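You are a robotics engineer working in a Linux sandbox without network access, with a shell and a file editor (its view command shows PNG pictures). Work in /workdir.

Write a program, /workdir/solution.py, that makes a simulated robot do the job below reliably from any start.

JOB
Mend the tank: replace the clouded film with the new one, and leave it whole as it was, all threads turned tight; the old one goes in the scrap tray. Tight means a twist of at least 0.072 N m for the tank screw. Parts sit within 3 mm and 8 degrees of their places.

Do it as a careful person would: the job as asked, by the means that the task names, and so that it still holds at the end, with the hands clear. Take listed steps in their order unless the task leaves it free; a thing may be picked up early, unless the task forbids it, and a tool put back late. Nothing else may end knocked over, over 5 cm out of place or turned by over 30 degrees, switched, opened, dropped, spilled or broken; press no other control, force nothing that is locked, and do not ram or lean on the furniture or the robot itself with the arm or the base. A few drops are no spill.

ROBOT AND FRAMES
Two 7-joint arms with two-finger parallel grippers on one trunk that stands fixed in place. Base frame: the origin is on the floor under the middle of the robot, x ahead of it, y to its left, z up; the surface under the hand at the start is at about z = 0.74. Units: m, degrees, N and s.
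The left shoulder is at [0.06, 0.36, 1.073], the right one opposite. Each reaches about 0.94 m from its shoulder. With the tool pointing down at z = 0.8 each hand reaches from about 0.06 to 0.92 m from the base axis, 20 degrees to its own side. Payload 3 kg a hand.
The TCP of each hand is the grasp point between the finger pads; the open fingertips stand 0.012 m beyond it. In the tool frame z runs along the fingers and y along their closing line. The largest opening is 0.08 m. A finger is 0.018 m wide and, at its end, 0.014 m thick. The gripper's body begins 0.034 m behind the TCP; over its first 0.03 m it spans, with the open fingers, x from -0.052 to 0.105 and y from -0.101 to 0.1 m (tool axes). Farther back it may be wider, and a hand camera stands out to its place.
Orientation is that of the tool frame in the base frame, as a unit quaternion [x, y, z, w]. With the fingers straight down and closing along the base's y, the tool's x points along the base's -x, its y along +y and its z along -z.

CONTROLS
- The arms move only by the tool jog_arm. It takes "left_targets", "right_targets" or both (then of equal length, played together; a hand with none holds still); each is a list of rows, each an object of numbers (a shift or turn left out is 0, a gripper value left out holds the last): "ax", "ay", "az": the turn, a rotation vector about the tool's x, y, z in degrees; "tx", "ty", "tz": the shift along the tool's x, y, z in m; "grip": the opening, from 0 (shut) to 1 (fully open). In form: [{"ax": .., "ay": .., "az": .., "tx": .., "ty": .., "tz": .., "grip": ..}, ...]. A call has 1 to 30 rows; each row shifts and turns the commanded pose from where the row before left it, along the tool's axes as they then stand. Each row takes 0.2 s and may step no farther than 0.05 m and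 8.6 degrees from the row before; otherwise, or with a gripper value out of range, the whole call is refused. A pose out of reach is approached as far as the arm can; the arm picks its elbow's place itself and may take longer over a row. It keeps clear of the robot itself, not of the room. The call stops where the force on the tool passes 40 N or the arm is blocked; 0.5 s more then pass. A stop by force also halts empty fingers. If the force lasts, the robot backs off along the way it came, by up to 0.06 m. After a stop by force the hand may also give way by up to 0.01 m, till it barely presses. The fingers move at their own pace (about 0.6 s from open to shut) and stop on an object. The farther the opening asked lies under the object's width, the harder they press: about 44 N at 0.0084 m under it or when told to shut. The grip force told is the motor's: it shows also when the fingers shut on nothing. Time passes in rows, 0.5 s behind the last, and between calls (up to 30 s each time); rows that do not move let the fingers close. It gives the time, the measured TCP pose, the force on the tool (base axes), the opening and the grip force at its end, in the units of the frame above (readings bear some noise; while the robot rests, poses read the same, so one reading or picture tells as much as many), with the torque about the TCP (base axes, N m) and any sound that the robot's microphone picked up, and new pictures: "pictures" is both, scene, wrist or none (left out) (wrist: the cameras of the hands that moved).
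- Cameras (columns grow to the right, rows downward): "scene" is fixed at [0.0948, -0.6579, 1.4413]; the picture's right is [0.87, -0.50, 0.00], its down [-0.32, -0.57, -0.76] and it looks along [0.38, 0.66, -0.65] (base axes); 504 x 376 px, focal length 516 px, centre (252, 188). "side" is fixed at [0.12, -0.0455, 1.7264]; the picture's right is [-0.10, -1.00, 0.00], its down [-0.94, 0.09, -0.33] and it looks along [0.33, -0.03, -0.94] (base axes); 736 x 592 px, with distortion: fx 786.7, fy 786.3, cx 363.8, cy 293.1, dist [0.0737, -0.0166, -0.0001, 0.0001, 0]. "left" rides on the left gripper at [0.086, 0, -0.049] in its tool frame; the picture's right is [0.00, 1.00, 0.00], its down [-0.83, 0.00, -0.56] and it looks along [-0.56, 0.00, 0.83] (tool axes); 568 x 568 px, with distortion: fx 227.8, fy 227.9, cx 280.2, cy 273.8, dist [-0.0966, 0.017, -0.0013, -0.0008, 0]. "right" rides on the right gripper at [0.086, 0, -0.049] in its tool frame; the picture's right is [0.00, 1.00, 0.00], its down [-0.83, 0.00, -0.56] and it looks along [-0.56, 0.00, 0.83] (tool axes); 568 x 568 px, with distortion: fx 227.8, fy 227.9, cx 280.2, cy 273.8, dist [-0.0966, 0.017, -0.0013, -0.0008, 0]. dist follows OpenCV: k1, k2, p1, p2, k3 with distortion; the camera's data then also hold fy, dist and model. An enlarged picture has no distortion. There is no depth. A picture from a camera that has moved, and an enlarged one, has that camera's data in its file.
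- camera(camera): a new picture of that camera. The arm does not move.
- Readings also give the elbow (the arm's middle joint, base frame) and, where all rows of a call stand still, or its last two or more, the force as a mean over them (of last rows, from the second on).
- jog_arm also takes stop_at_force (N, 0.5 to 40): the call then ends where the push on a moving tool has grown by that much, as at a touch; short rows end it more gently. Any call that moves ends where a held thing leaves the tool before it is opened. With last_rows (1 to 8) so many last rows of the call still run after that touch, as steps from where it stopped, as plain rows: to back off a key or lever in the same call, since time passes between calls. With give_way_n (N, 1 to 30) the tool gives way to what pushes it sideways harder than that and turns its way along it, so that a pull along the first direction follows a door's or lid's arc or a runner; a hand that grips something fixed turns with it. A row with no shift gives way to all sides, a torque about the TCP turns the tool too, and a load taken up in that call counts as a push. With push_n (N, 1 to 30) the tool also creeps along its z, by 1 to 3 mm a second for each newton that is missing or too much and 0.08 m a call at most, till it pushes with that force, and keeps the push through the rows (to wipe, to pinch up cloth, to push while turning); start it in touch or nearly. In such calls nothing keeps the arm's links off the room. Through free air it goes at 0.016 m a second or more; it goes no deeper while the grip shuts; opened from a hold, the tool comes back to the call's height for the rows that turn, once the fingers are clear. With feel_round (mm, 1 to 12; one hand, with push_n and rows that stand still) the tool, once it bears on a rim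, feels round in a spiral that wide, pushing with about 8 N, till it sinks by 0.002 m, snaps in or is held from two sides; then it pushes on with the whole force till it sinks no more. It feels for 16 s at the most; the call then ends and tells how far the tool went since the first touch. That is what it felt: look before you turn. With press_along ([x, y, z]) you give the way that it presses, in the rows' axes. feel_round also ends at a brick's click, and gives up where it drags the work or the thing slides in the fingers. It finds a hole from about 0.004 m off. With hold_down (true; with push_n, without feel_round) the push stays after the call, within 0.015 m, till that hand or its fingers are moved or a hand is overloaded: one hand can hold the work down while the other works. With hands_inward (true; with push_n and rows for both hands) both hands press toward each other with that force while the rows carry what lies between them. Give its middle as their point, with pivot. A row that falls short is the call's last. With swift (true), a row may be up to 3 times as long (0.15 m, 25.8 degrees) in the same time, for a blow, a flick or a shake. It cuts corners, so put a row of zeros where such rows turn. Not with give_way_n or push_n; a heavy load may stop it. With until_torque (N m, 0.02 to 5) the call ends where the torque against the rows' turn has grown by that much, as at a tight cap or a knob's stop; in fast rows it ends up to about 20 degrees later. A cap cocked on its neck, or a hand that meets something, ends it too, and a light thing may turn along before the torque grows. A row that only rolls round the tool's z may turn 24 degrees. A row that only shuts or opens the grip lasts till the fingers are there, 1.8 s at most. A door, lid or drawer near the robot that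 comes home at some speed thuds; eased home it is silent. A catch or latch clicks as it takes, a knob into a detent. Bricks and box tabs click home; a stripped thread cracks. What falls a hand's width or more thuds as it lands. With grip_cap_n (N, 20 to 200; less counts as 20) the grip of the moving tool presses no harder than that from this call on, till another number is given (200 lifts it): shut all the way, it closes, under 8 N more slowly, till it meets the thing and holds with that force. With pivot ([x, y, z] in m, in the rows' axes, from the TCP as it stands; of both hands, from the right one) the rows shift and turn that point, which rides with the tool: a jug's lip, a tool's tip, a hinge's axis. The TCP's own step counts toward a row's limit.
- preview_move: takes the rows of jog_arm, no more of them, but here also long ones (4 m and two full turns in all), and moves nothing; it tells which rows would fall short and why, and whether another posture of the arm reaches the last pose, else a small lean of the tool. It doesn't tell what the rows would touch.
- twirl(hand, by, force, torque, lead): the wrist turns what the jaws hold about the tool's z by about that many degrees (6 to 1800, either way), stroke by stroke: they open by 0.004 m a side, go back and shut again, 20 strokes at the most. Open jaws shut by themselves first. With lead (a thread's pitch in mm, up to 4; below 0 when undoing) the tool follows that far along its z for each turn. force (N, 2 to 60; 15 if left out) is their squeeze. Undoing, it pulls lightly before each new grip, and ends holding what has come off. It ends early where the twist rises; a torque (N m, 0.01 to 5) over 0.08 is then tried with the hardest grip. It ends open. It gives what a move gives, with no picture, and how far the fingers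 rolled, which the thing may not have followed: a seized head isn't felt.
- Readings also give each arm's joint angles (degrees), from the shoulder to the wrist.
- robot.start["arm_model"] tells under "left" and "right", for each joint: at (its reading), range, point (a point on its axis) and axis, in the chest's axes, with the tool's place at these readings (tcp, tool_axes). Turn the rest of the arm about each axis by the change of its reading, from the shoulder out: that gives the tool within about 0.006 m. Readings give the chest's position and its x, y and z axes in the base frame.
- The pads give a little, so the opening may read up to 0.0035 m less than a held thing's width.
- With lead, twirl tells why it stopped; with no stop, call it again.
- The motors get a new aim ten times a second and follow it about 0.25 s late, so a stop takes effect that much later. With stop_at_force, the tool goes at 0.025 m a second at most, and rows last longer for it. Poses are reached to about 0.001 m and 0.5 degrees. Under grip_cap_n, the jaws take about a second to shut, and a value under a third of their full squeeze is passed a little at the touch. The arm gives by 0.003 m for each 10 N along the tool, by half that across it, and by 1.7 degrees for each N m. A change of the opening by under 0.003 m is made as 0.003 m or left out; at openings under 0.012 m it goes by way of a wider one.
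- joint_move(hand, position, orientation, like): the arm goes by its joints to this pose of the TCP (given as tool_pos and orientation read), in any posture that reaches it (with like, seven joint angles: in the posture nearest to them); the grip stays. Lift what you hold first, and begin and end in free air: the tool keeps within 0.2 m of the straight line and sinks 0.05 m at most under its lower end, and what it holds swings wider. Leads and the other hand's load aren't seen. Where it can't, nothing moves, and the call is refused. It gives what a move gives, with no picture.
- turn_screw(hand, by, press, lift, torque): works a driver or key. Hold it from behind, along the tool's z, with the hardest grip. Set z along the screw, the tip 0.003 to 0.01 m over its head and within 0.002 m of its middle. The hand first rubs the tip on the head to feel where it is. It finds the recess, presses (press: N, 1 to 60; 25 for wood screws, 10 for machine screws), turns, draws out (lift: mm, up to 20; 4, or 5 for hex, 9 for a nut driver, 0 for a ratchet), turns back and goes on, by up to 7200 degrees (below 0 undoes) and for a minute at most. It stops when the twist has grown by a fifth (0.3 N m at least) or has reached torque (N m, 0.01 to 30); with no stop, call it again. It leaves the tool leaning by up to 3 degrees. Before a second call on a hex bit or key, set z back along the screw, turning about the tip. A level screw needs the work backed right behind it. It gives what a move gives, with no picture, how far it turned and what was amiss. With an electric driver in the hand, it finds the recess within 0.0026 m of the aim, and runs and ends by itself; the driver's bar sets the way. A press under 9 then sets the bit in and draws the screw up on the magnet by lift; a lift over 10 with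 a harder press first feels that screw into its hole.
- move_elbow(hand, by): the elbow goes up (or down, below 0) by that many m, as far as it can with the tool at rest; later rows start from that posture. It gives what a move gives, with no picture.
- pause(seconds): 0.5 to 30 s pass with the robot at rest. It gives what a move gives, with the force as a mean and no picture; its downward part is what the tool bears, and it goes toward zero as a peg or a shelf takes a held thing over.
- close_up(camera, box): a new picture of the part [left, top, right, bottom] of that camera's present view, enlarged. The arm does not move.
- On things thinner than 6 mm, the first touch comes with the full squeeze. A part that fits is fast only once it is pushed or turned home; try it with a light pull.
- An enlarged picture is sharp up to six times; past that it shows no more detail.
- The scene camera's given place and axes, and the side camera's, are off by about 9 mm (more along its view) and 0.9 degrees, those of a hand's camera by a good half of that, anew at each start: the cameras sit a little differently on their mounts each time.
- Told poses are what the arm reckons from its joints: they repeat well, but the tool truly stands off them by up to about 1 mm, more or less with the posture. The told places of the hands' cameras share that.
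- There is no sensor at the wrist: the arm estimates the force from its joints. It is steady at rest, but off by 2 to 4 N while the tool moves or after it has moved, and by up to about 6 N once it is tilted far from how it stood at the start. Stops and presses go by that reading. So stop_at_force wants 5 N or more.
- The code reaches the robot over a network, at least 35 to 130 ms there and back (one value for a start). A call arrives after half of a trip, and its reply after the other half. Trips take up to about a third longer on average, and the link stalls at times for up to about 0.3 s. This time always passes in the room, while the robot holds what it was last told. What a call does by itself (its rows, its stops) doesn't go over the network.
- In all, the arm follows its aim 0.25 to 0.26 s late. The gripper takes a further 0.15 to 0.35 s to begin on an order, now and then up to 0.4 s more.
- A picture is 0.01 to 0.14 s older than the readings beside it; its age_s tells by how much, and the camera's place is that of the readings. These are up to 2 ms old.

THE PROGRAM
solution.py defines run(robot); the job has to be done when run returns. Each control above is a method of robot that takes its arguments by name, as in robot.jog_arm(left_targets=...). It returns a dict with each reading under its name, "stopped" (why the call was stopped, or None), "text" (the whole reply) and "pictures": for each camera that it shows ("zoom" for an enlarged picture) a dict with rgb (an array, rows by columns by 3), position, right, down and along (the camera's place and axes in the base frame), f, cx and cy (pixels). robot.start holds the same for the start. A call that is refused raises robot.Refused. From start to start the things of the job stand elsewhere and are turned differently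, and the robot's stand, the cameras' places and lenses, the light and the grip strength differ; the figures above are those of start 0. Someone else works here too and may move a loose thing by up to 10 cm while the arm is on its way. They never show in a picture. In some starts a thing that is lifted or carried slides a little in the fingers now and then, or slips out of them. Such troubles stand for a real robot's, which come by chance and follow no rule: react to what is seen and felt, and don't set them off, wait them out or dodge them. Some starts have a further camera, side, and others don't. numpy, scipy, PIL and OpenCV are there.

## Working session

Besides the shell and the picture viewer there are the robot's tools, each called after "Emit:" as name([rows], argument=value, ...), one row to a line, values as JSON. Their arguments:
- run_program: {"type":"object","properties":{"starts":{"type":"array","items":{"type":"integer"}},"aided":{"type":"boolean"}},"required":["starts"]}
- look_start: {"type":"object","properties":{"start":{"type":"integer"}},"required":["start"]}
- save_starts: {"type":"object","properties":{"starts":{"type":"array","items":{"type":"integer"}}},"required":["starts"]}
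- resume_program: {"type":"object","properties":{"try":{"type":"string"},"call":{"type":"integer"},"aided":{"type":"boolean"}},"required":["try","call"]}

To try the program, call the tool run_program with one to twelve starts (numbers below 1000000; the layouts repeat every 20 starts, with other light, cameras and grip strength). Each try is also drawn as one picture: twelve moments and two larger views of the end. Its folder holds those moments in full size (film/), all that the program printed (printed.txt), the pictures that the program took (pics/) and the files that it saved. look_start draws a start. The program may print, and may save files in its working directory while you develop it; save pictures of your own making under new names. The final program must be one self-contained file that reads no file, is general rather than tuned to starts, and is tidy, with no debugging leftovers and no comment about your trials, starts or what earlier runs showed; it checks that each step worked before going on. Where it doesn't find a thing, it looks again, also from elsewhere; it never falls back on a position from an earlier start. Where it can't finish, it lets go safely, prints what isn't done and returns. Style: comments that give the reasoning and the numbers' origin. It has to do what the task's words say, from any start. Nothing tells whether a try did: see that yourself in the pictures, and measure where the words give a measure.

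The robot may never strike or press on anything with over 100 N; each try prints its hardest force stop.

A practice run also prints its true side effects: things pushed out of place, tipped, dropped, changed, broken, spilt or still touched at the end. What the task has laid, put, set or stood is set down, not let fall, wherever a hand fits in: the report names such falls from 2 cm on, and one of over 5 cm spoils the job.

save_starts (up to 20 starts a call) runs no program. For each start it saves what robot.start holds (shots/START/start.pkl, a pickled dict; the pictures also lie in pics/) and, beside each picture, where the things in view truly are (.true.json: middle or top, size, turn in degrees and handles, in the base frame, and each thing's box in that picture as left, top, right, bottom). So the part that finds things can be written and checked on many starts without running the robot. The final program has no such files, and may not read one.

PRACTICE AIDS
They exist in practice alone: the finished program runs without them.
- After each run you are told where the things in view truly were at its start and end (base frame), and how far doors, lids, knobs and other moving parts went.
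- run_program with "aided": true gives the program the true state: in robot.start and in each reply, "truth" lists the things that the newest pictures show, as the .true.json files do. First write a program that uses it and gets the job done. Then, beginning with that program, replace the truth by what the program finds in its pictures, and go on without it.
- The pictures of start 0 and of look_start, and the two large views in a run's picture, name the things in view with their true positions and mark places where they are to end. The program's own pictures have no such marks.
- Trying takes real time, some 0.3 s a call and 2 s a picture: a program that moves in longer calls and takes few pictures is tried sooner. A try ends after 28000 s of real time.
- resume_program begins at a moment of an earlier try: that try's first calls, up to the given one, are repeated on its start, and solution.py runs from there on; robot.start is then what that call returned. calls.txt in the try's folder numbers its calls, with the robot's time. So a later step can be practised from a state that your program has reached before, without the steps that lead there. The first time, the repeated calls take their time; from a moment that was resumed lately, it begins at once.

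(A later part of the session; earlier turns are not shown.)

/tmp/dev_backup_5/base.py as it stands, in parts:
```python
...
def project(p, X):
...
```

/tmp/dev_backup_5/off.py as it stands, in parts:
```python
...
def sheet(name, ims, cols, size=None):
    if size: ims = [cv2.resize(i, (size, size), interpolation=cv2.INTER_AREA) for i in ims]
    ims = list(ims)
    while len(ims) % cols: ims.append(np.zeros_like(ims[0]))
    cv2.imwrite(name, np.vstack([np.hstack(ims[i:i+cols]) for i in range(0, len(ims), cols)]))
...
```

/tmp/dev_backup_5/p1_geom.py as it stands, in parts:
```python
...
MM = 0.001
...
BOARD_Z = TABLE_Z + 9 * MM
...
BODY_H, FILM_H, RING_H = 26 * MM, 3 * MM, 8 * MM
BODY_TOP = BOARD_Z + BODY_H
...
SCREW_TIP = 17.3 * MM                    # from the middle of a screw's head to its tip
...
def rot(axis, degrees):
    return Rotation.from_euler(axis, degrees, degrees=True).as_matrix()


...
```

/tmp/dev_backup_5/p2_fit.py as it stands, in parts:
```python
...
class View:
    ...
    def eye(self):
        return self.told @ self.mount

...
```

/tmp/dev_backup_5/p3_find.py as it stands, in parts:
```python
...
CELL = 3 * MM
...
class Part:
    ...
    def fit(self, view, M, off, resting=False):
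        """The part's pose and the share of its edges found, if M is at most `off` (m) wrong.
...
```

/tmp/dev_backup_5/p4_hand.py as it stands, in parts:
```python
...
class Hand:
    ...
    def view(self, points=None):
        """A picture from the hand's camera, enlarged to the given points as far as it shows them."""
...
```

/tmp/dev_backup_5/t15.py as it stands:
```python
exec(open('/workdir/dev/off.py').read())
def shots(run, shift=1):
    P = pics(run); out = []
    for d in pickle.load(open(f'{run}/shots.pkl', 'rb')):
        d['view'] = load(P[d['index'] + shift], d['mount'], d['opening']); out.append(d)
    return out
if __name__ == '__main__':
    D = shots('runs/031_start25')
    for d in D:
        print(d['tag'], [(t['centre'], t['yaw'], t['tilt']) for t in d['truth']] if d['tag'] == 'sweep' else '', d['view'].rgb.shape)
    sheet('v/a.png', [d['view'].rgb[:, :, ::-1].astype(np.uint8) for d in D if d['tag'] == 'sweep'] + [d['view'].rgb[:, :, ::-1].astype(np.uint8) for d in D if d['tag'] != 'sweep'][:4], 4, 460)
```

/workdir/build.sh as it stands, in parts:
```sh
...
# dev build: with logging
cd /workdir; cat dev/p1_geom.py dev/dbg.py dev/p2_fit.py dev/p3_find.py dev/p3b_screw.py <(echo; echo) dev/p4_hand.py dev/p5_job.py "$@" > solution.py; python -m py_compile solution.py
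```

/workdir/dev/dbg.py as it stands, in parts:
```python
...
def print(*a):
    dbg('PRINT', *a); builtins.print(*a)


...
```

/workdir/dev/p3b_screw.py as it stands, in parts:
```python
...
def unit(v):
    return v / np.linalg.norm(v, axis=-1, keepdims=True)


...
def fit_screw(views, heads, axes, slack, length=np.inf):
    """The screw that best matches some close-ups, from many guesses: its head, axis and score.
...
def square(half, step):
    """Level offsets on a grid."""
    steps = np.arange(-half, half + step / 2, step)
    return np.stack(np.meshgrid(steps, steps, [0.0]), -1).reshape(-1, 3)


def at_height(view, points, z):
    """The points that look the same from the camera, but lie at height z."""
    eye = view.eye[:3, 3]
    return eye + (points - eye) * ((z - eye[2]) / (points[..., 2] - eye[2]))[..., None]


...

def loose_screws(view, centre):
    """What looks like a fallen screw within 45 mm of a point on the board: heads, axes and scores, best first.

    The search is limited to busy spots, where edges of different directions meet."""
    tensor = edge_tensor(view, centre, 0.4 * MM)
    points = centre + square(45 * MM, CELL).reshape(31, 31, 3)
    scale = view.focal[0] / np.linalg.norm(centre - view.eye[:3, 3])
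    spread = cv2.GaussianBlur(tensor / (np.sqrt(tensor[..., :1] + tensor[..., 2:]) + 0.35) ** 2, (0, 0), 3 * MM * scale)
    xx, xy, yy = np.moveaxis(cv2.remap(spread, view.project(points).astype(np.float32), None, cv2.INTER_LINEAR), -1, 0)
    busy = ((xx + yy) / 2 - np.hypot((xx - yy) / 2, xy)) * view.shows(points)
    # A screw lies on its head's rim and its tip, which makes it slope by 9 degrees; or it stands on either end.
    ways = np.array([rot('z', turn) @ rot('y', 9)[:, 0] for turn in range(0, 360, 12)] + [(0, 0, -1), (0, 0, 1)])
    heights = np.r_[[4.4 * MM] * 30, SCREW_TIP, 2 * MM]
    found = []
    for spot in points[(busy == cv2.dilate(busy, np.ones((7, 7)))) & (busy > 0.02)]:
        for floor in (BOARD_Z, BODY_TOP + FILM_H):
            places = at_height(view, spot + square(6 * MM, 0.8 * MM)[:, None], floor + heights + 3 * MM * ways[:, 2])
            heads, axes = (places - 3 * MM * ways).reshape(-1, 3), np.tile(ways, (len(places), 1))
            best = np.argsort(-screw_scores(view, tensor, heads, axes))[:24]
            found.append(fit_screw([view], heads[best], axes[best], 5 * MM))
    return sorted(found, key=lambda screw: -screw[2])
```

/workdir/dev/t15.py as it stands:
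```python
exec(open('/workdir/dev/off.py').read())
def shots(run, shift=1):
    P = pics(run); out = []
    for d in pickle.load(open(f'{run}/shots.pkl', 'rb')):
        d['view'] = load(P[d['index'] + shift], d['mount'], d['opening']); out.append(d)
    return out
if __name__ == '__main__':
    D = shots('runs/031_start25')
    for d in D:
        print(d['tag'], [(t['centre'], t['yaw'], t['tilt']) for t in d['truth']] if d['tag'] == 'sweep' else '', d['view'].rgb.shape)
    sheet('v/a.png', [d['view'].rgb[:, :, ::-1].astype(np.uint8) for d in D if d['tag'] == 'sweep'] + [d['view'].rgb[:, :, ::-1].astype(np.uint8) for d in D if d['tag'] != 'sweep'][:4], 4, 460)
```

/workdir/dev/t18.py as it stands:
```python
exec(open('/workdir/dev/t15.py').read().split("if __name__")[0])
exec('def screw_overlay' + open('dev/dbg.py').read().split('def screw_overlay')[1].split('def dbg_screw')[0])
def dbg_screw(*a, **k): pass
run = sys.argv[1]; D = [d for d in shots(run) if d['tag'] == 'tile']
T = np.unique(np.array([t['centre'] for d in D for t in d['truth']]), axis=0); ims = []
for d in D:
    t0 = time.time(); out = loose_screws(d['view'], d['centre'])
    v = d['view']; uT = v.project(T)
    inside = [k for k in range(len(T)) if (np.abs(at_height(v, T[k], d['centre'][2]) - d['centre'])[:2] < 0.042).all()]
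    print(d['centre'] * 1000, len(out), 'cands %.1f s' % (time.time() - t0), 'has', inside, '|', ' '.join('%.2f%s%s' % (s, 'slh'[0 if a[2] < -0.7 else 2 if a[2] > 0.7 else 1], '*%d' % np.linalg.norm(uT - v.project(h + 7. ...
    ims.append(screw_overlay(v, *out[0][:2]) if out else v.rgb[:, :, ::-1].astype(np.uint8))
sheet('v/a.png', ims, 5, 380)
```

View /workdir/v/a.png

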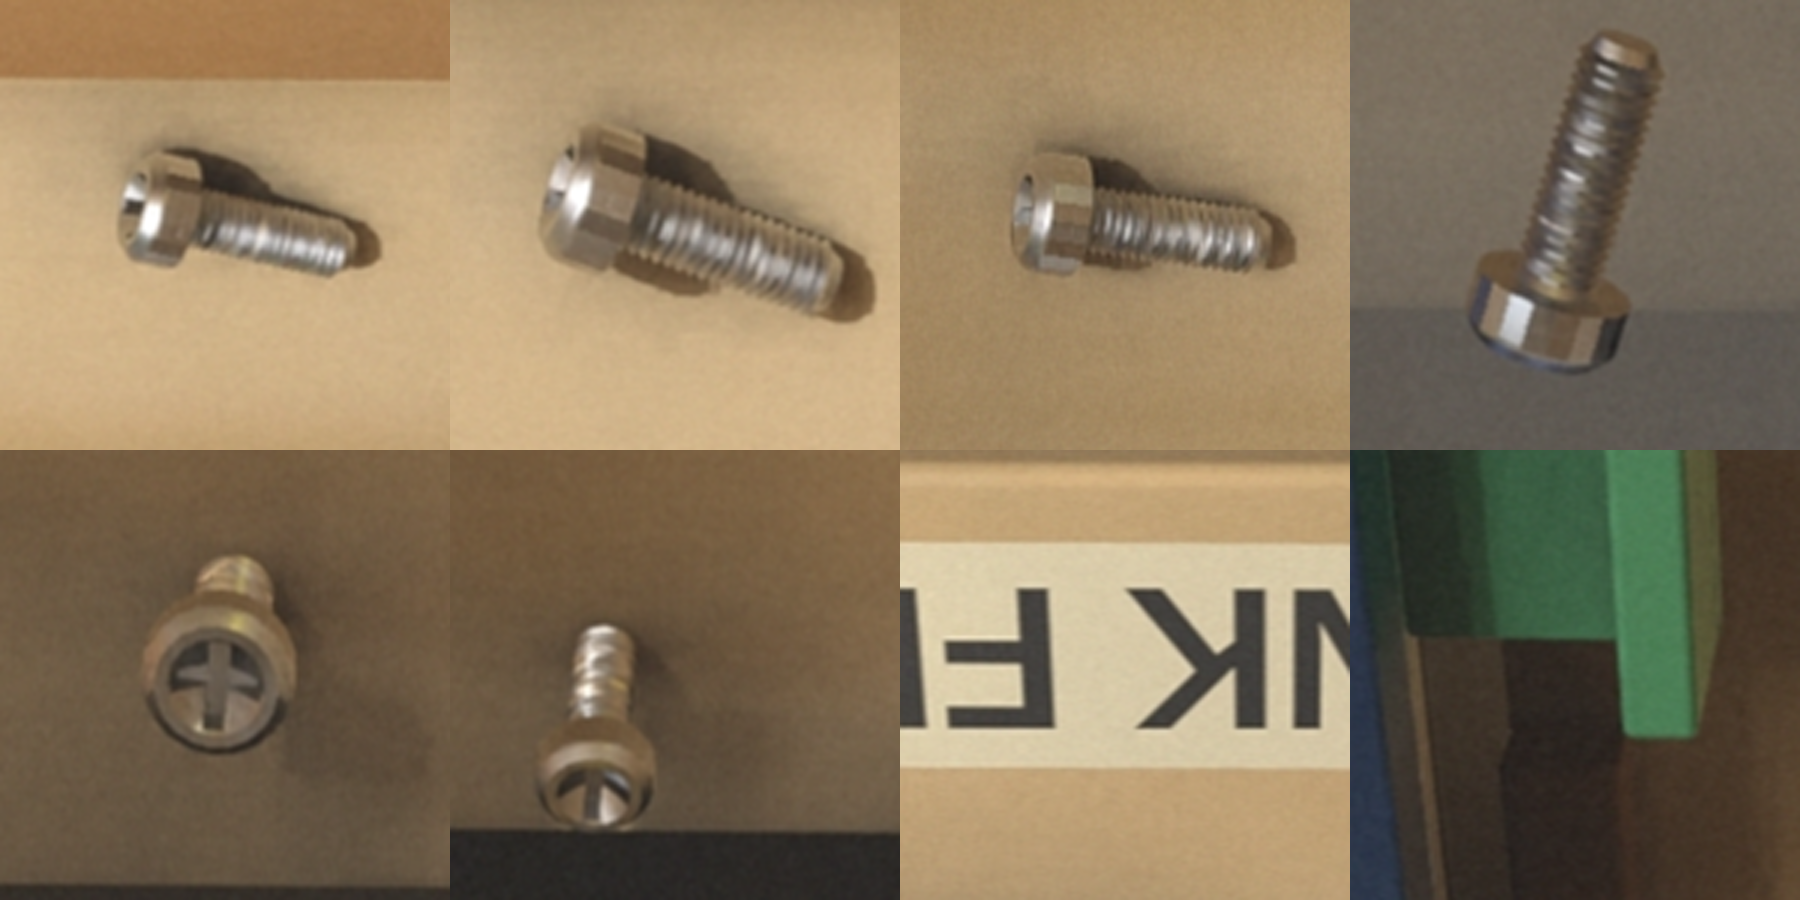

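```bash
cd /workdir; cat > dev/t20.py <<'EOF'
exec(open('/workdir/dev/t15.py').read().split("if __name__")[0])
run = sys.argv[1]; D = [d for d in shots(run) if d['tag'] == 'tile']; ims = []
def glitter(view, point):
    scale = view.focal[0] / np.linalg.norm(point - view.eye[:3, 3])
    root = np.sqrt(view.rgb.mean(-1) + 4)
    fine = cv2.GaussianBlur(root, (0, 0), 0.17 * MM * scale)
    g = np.hypot(*np.gradient(fine)) * scale * MM
    size = int(1.25 * MM * scale) * 2 + 1
    m = cv2.medianBlur(np.clip(g * 100, 0, 255).astype(np.uint8), size).astype(np.float32) / 100
    return m
for k in (1, 6, 7, 18, 13, 8, 0, 17, 12, 14, 19, 15):
    d = D[k]; v = d['view']; m = glitter(v, d['centre']); print(k, np.median(m), m.max())
    ims.append(cv2.applyColorMap(np.clip(m * 170, 0, 255).astype(np.uint8), cv2.COLORMAP_INFERNO))
sheet('v/a.png', ims, 4, 480)
EOF
python dev/t20.py runs/032_start25
```

```text
1 0.15 2.55
6 0.14 2.55
7 0.14 2.55
18 0.18 2.55
13 0.18 2.55
8 0.15 2.55
0 0.15 2.55
17 0.19 2.55
12 0.15 2.55
14 0.19 2.55
19 0.19 2.55
15 0.14 2.03
```

View /workdir/v/a.png

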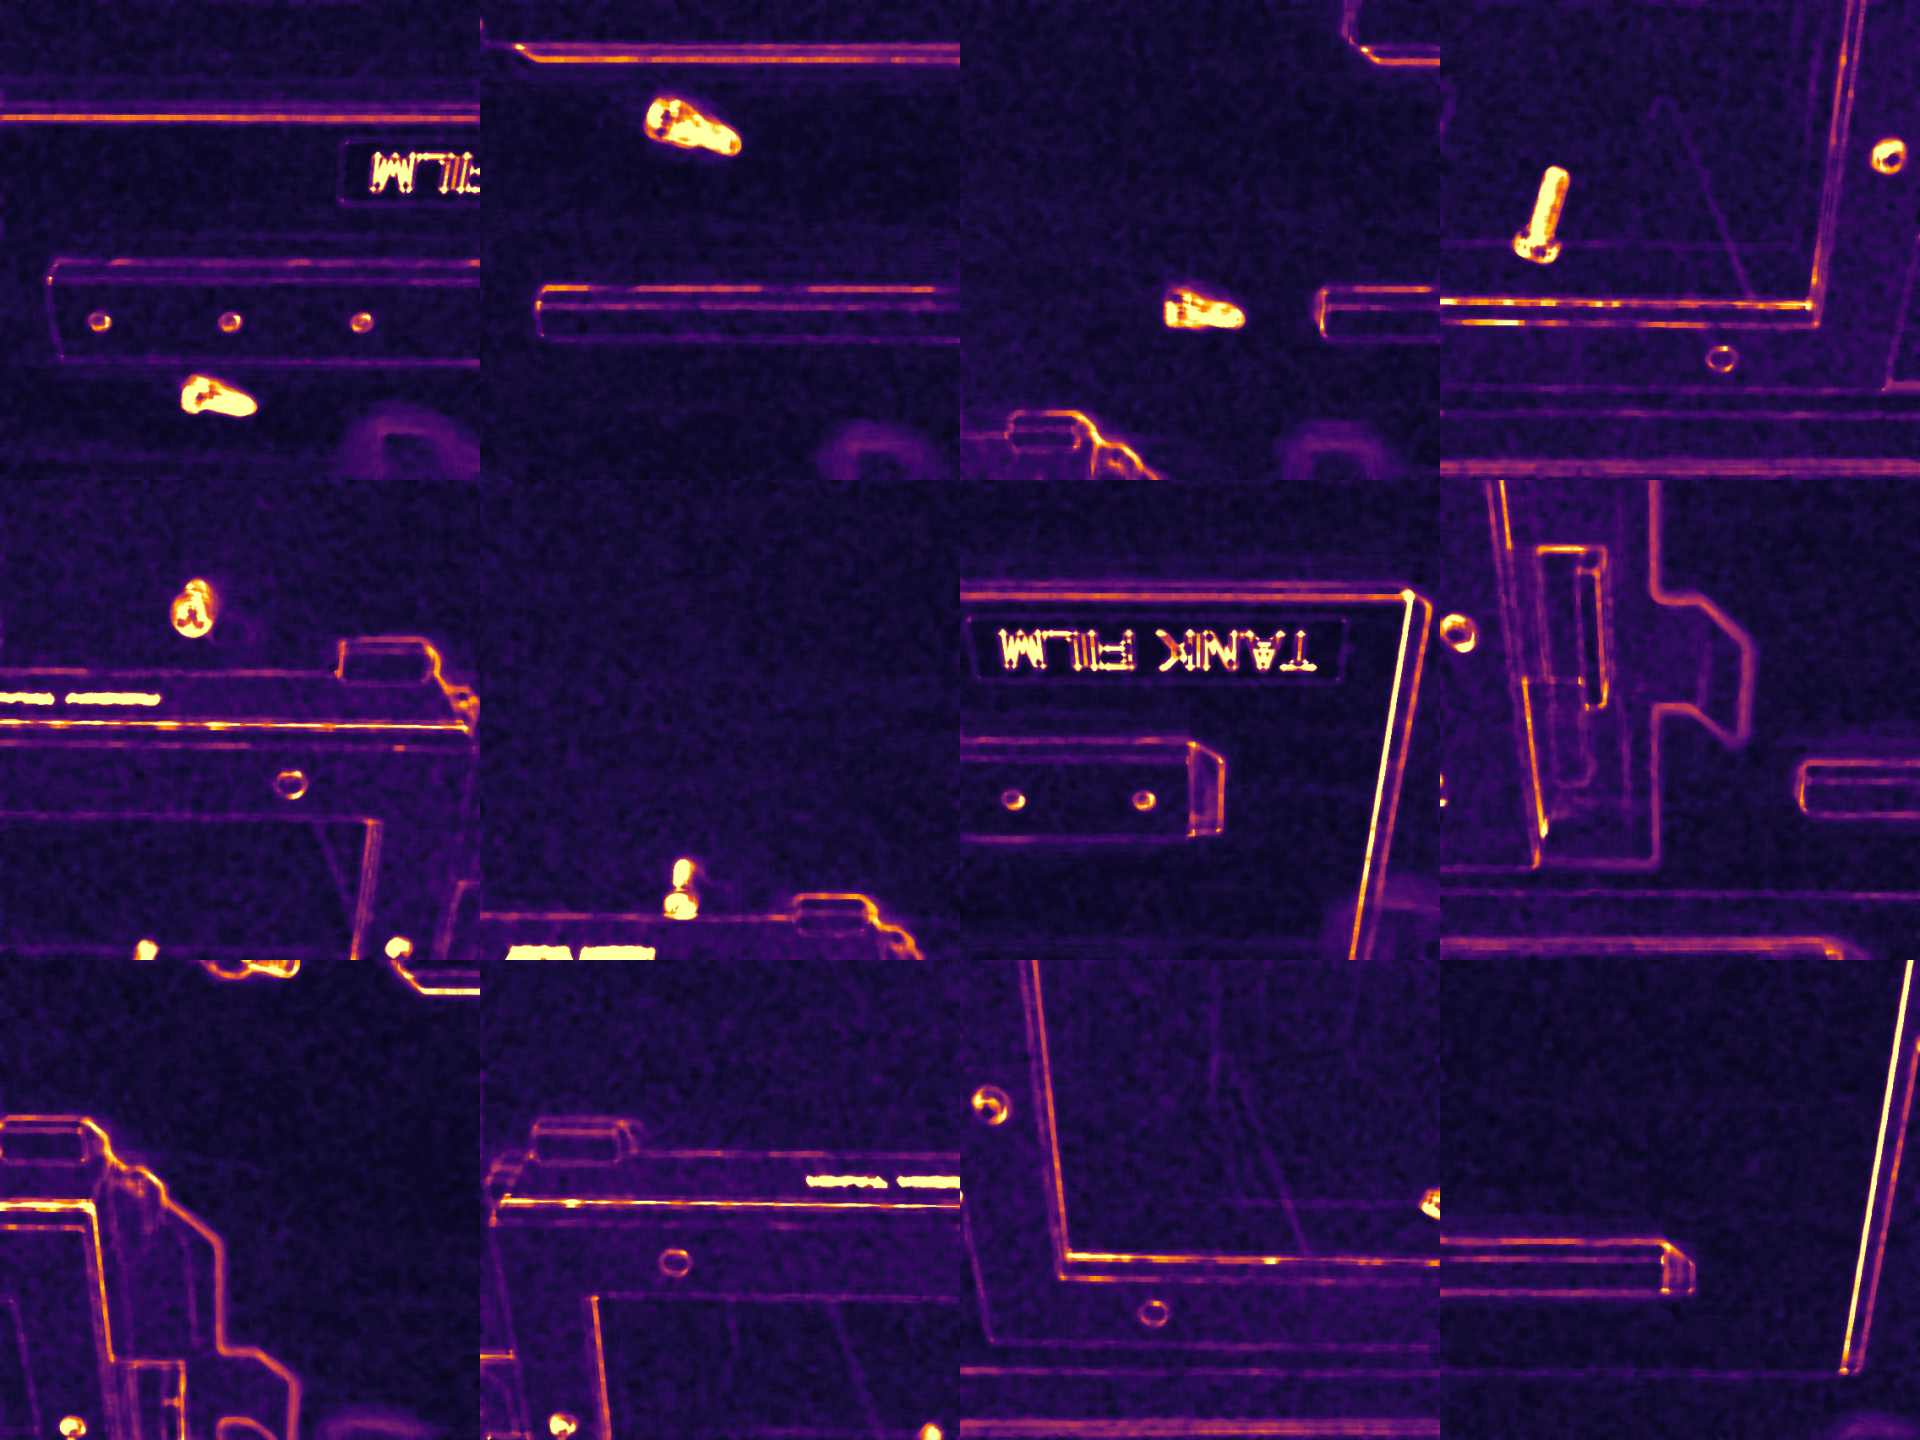

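```bash
cd /workdir; python - <<'EOF'
s = open('dev/p3b_screw.py').read()
a = s.index("def loose_screws")
s = s[:a] + '''def glitter_map(view, point):
    """From 0 to 1: where fine detail fills a patch 2.5 mm wide, as on threaded metal but not at a plain edge."""
    scale = view.focal[0] / np.linalg.norm(point - view.eye[:3, 3]) * MM
    detail = np.hypot(*np.gradient(cv2.GaussianBlur(np.sqrt(view.rgb.mean(-1) + 4), (0, 0), 0.17 * scale))) * scale
    detail = cv2.medianBlur(np.clip(100 * detail, 0, 255).astype(np.uint8), 2 * int(1.25 * scale) + 1)
    grain = np.median(detail)
    return np.clip((detail - 1.5 * grain) / 60, 0, 1).astype(np.float32)


def glitter_scores(view, glitter, heads, axes):
    """How much more screws at these places would glitter, both in head and in shank, than what is around them."""
    sight = unit(view.eye[:3, 3] - heads)
    side = unit(np.cross(axes, sight) + 1e-9)
    frame = np.stack([axes, side, np.cross(sight, side)], 1)       # the last is the axis as the picture shows it

    def mean(places):
        u = view.project(heads[:, None] + np.array(places) * MM @ frame).astype(np.float32)
        return cv2.remap(glitter, u, None, cv2.INTER_LINEAR).mean(1)
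    head = mean([(0, s, a) for s in (-3.2, 3.2) for a in (-1, 0, 1)] + [(0, s, -2) for s in (-1.5, 1.5)])
    shank = mean([(d, s, 0) for d in (5, 8, 11, 14, 16) for s in (-1.2, 1.2)])
    around = mean([(d, s, 0) for d in (0, 5, 10, 15) for s in (-7.5, 7.5)]
                  + [(d, s, a) for d, a in ((0, -7.5), (17, 5.5)) for s in (-3, -1, 1, 3)])
    return np.sqrt(head * shank) - around


def loose_screws(view, centre):
    """What looks like a fallen screw within 45 mm of a point on the board: heads and axes, likeliest first."""
    glitter = glitter_map(view, centre)
    points = centre + square(45 * MM, CELL).reshape(31, 31, 3)
    blur = 3 * MM * view.focal[0] / np.linalg.norm(centre - view.eye[:3, 3])
    shine = cv2.remap(cv2.GaussianBlur(glitter, (0, 0), blur), view.project(points).astype(np.float32), None, cv2.INTER_LINEAR)
    # A screw lies on its head's rim and its tip, which makes it slope by 9 degrees; or it stands on either end.
    ways = np.array([rot('z', turn) @ rot('y', 9)[:, 0] for turn in range(0, 360, 12)] + [(0, 0, -1), (0, 0, 1)])
    heights = np.r_[[4.4 * MM] * 30, SCREW_TIP, 2 * MM]
    found = []
    for spot in points[(shine == cv2.dilate(shine, np.ones((7, 7)))) & (shine > 0.4)]:
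        fits = []
        for floor in (BOARD_Z, BODY_TOP + FILM_H):
            places = at_height(view, spot + square(9 * MM, 0.75 * MM)[:, None], floor + heights + 5 * MM * ways[:, 2])
            heads, axes = (places - 5 * MM * ways).reshape(-1, 3), np.tile(ways, (len(places), 1))
            best = np.argsort(-glitter_scores(view, glitter, heads, axes))[:300]
            head, axis, score = fit_screw([view], heads[best], axes[best], 5 * MM)
            fits.append((score, glitter_scores(view, glitter, head[None], axis[None])[0], head, axis))
        found.append(max(fits, key=lambda fit: 2 * fit[0] + fit[1]))
    return sorted(found, key=lambda fit: -2 * fit[0] - fit[1])
'''
open('dev/p3b_screw.py', 'w').write(s)
s = open('dev/t18.py').read()
s = s.replace("'%.2f%s%s' % (s,", "'%.2f/%.2f%s%s' % (s, g,").replace("for h, a, s in out[:6]", "for s, g, h, a in out[:6]").replace("*out[0][:2]", "*out[0][2:]")
open('dev/t18.py', 'w').write(s)
EOF
python dev/t18.py runs/032_start25
```

```text
[328.69 306.95 753.  ] 3 cands 2.6 s has [] | 0.28/0.59h 0.27/0.53l 0.28/0.36l
[328.69 226.95 753.  ] 2 cands 1.7 s has [] | 0.34/0.99l*0 0.23/0.58l
[328.69 146.95 753.  ] 0 cands 0.0 s has [] | 
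[328.69  66.95 753.  ] 0 cands 0.0 s has [] | 
[328.69 -13.05 753.  ] 0 cands 0.0 s has [] | 
[408.69 306.95 753.  ] 1 cands 0.9 s has [] | 0.06/0.52s
[408.69 226.95 753.  ] 1 cands 0.9 s has [0] | 0.20/0.96l*0
[408.69 146.95 753.  ] 1 cands 0.9 s has [1] | 0.22/0.83l*1
[408.69  66.95 753.  ] 1 cands 0.9 s has [] | 0.29/0.95s*2
[408.69 -13.05 753.  ] 0 cands 0.0 s has [] | 
[488.69 306.95 753.  ] 0 cands 0.0 s has [] | 
[488.69 226.95 753.  ] 0 cands 0.0 s has [] | 
[488.69 146.95 753.  ] 2 cands 1.9 s has [] | 0.24/0.59l 0.01/0.46l
[488.69  66.95 753.  ] 2 cands 1.8 s has [2] | 0.28/0.84s*2 0.12/0.36l
[488.69 -13.05 753.  ] 1 cands 0.9 s has [] | 0.09/0.36l
[568.69 306.95 753.  ] 1 cands 1.0 s has [] | 0.06/0.48s
[568.69 226.95 753.  ] 0 cands 0.0 s has [] | 
[568.69 146.95 753.  ] 0 cands 0.0 s has [] | 
[568.69  66.95 753.  ] 1 cands 1.1 s has [3] | 0.23/0.97l*3
[568.69 -13.05 753.  ] 0 cands 0.0 s has [] | 
```

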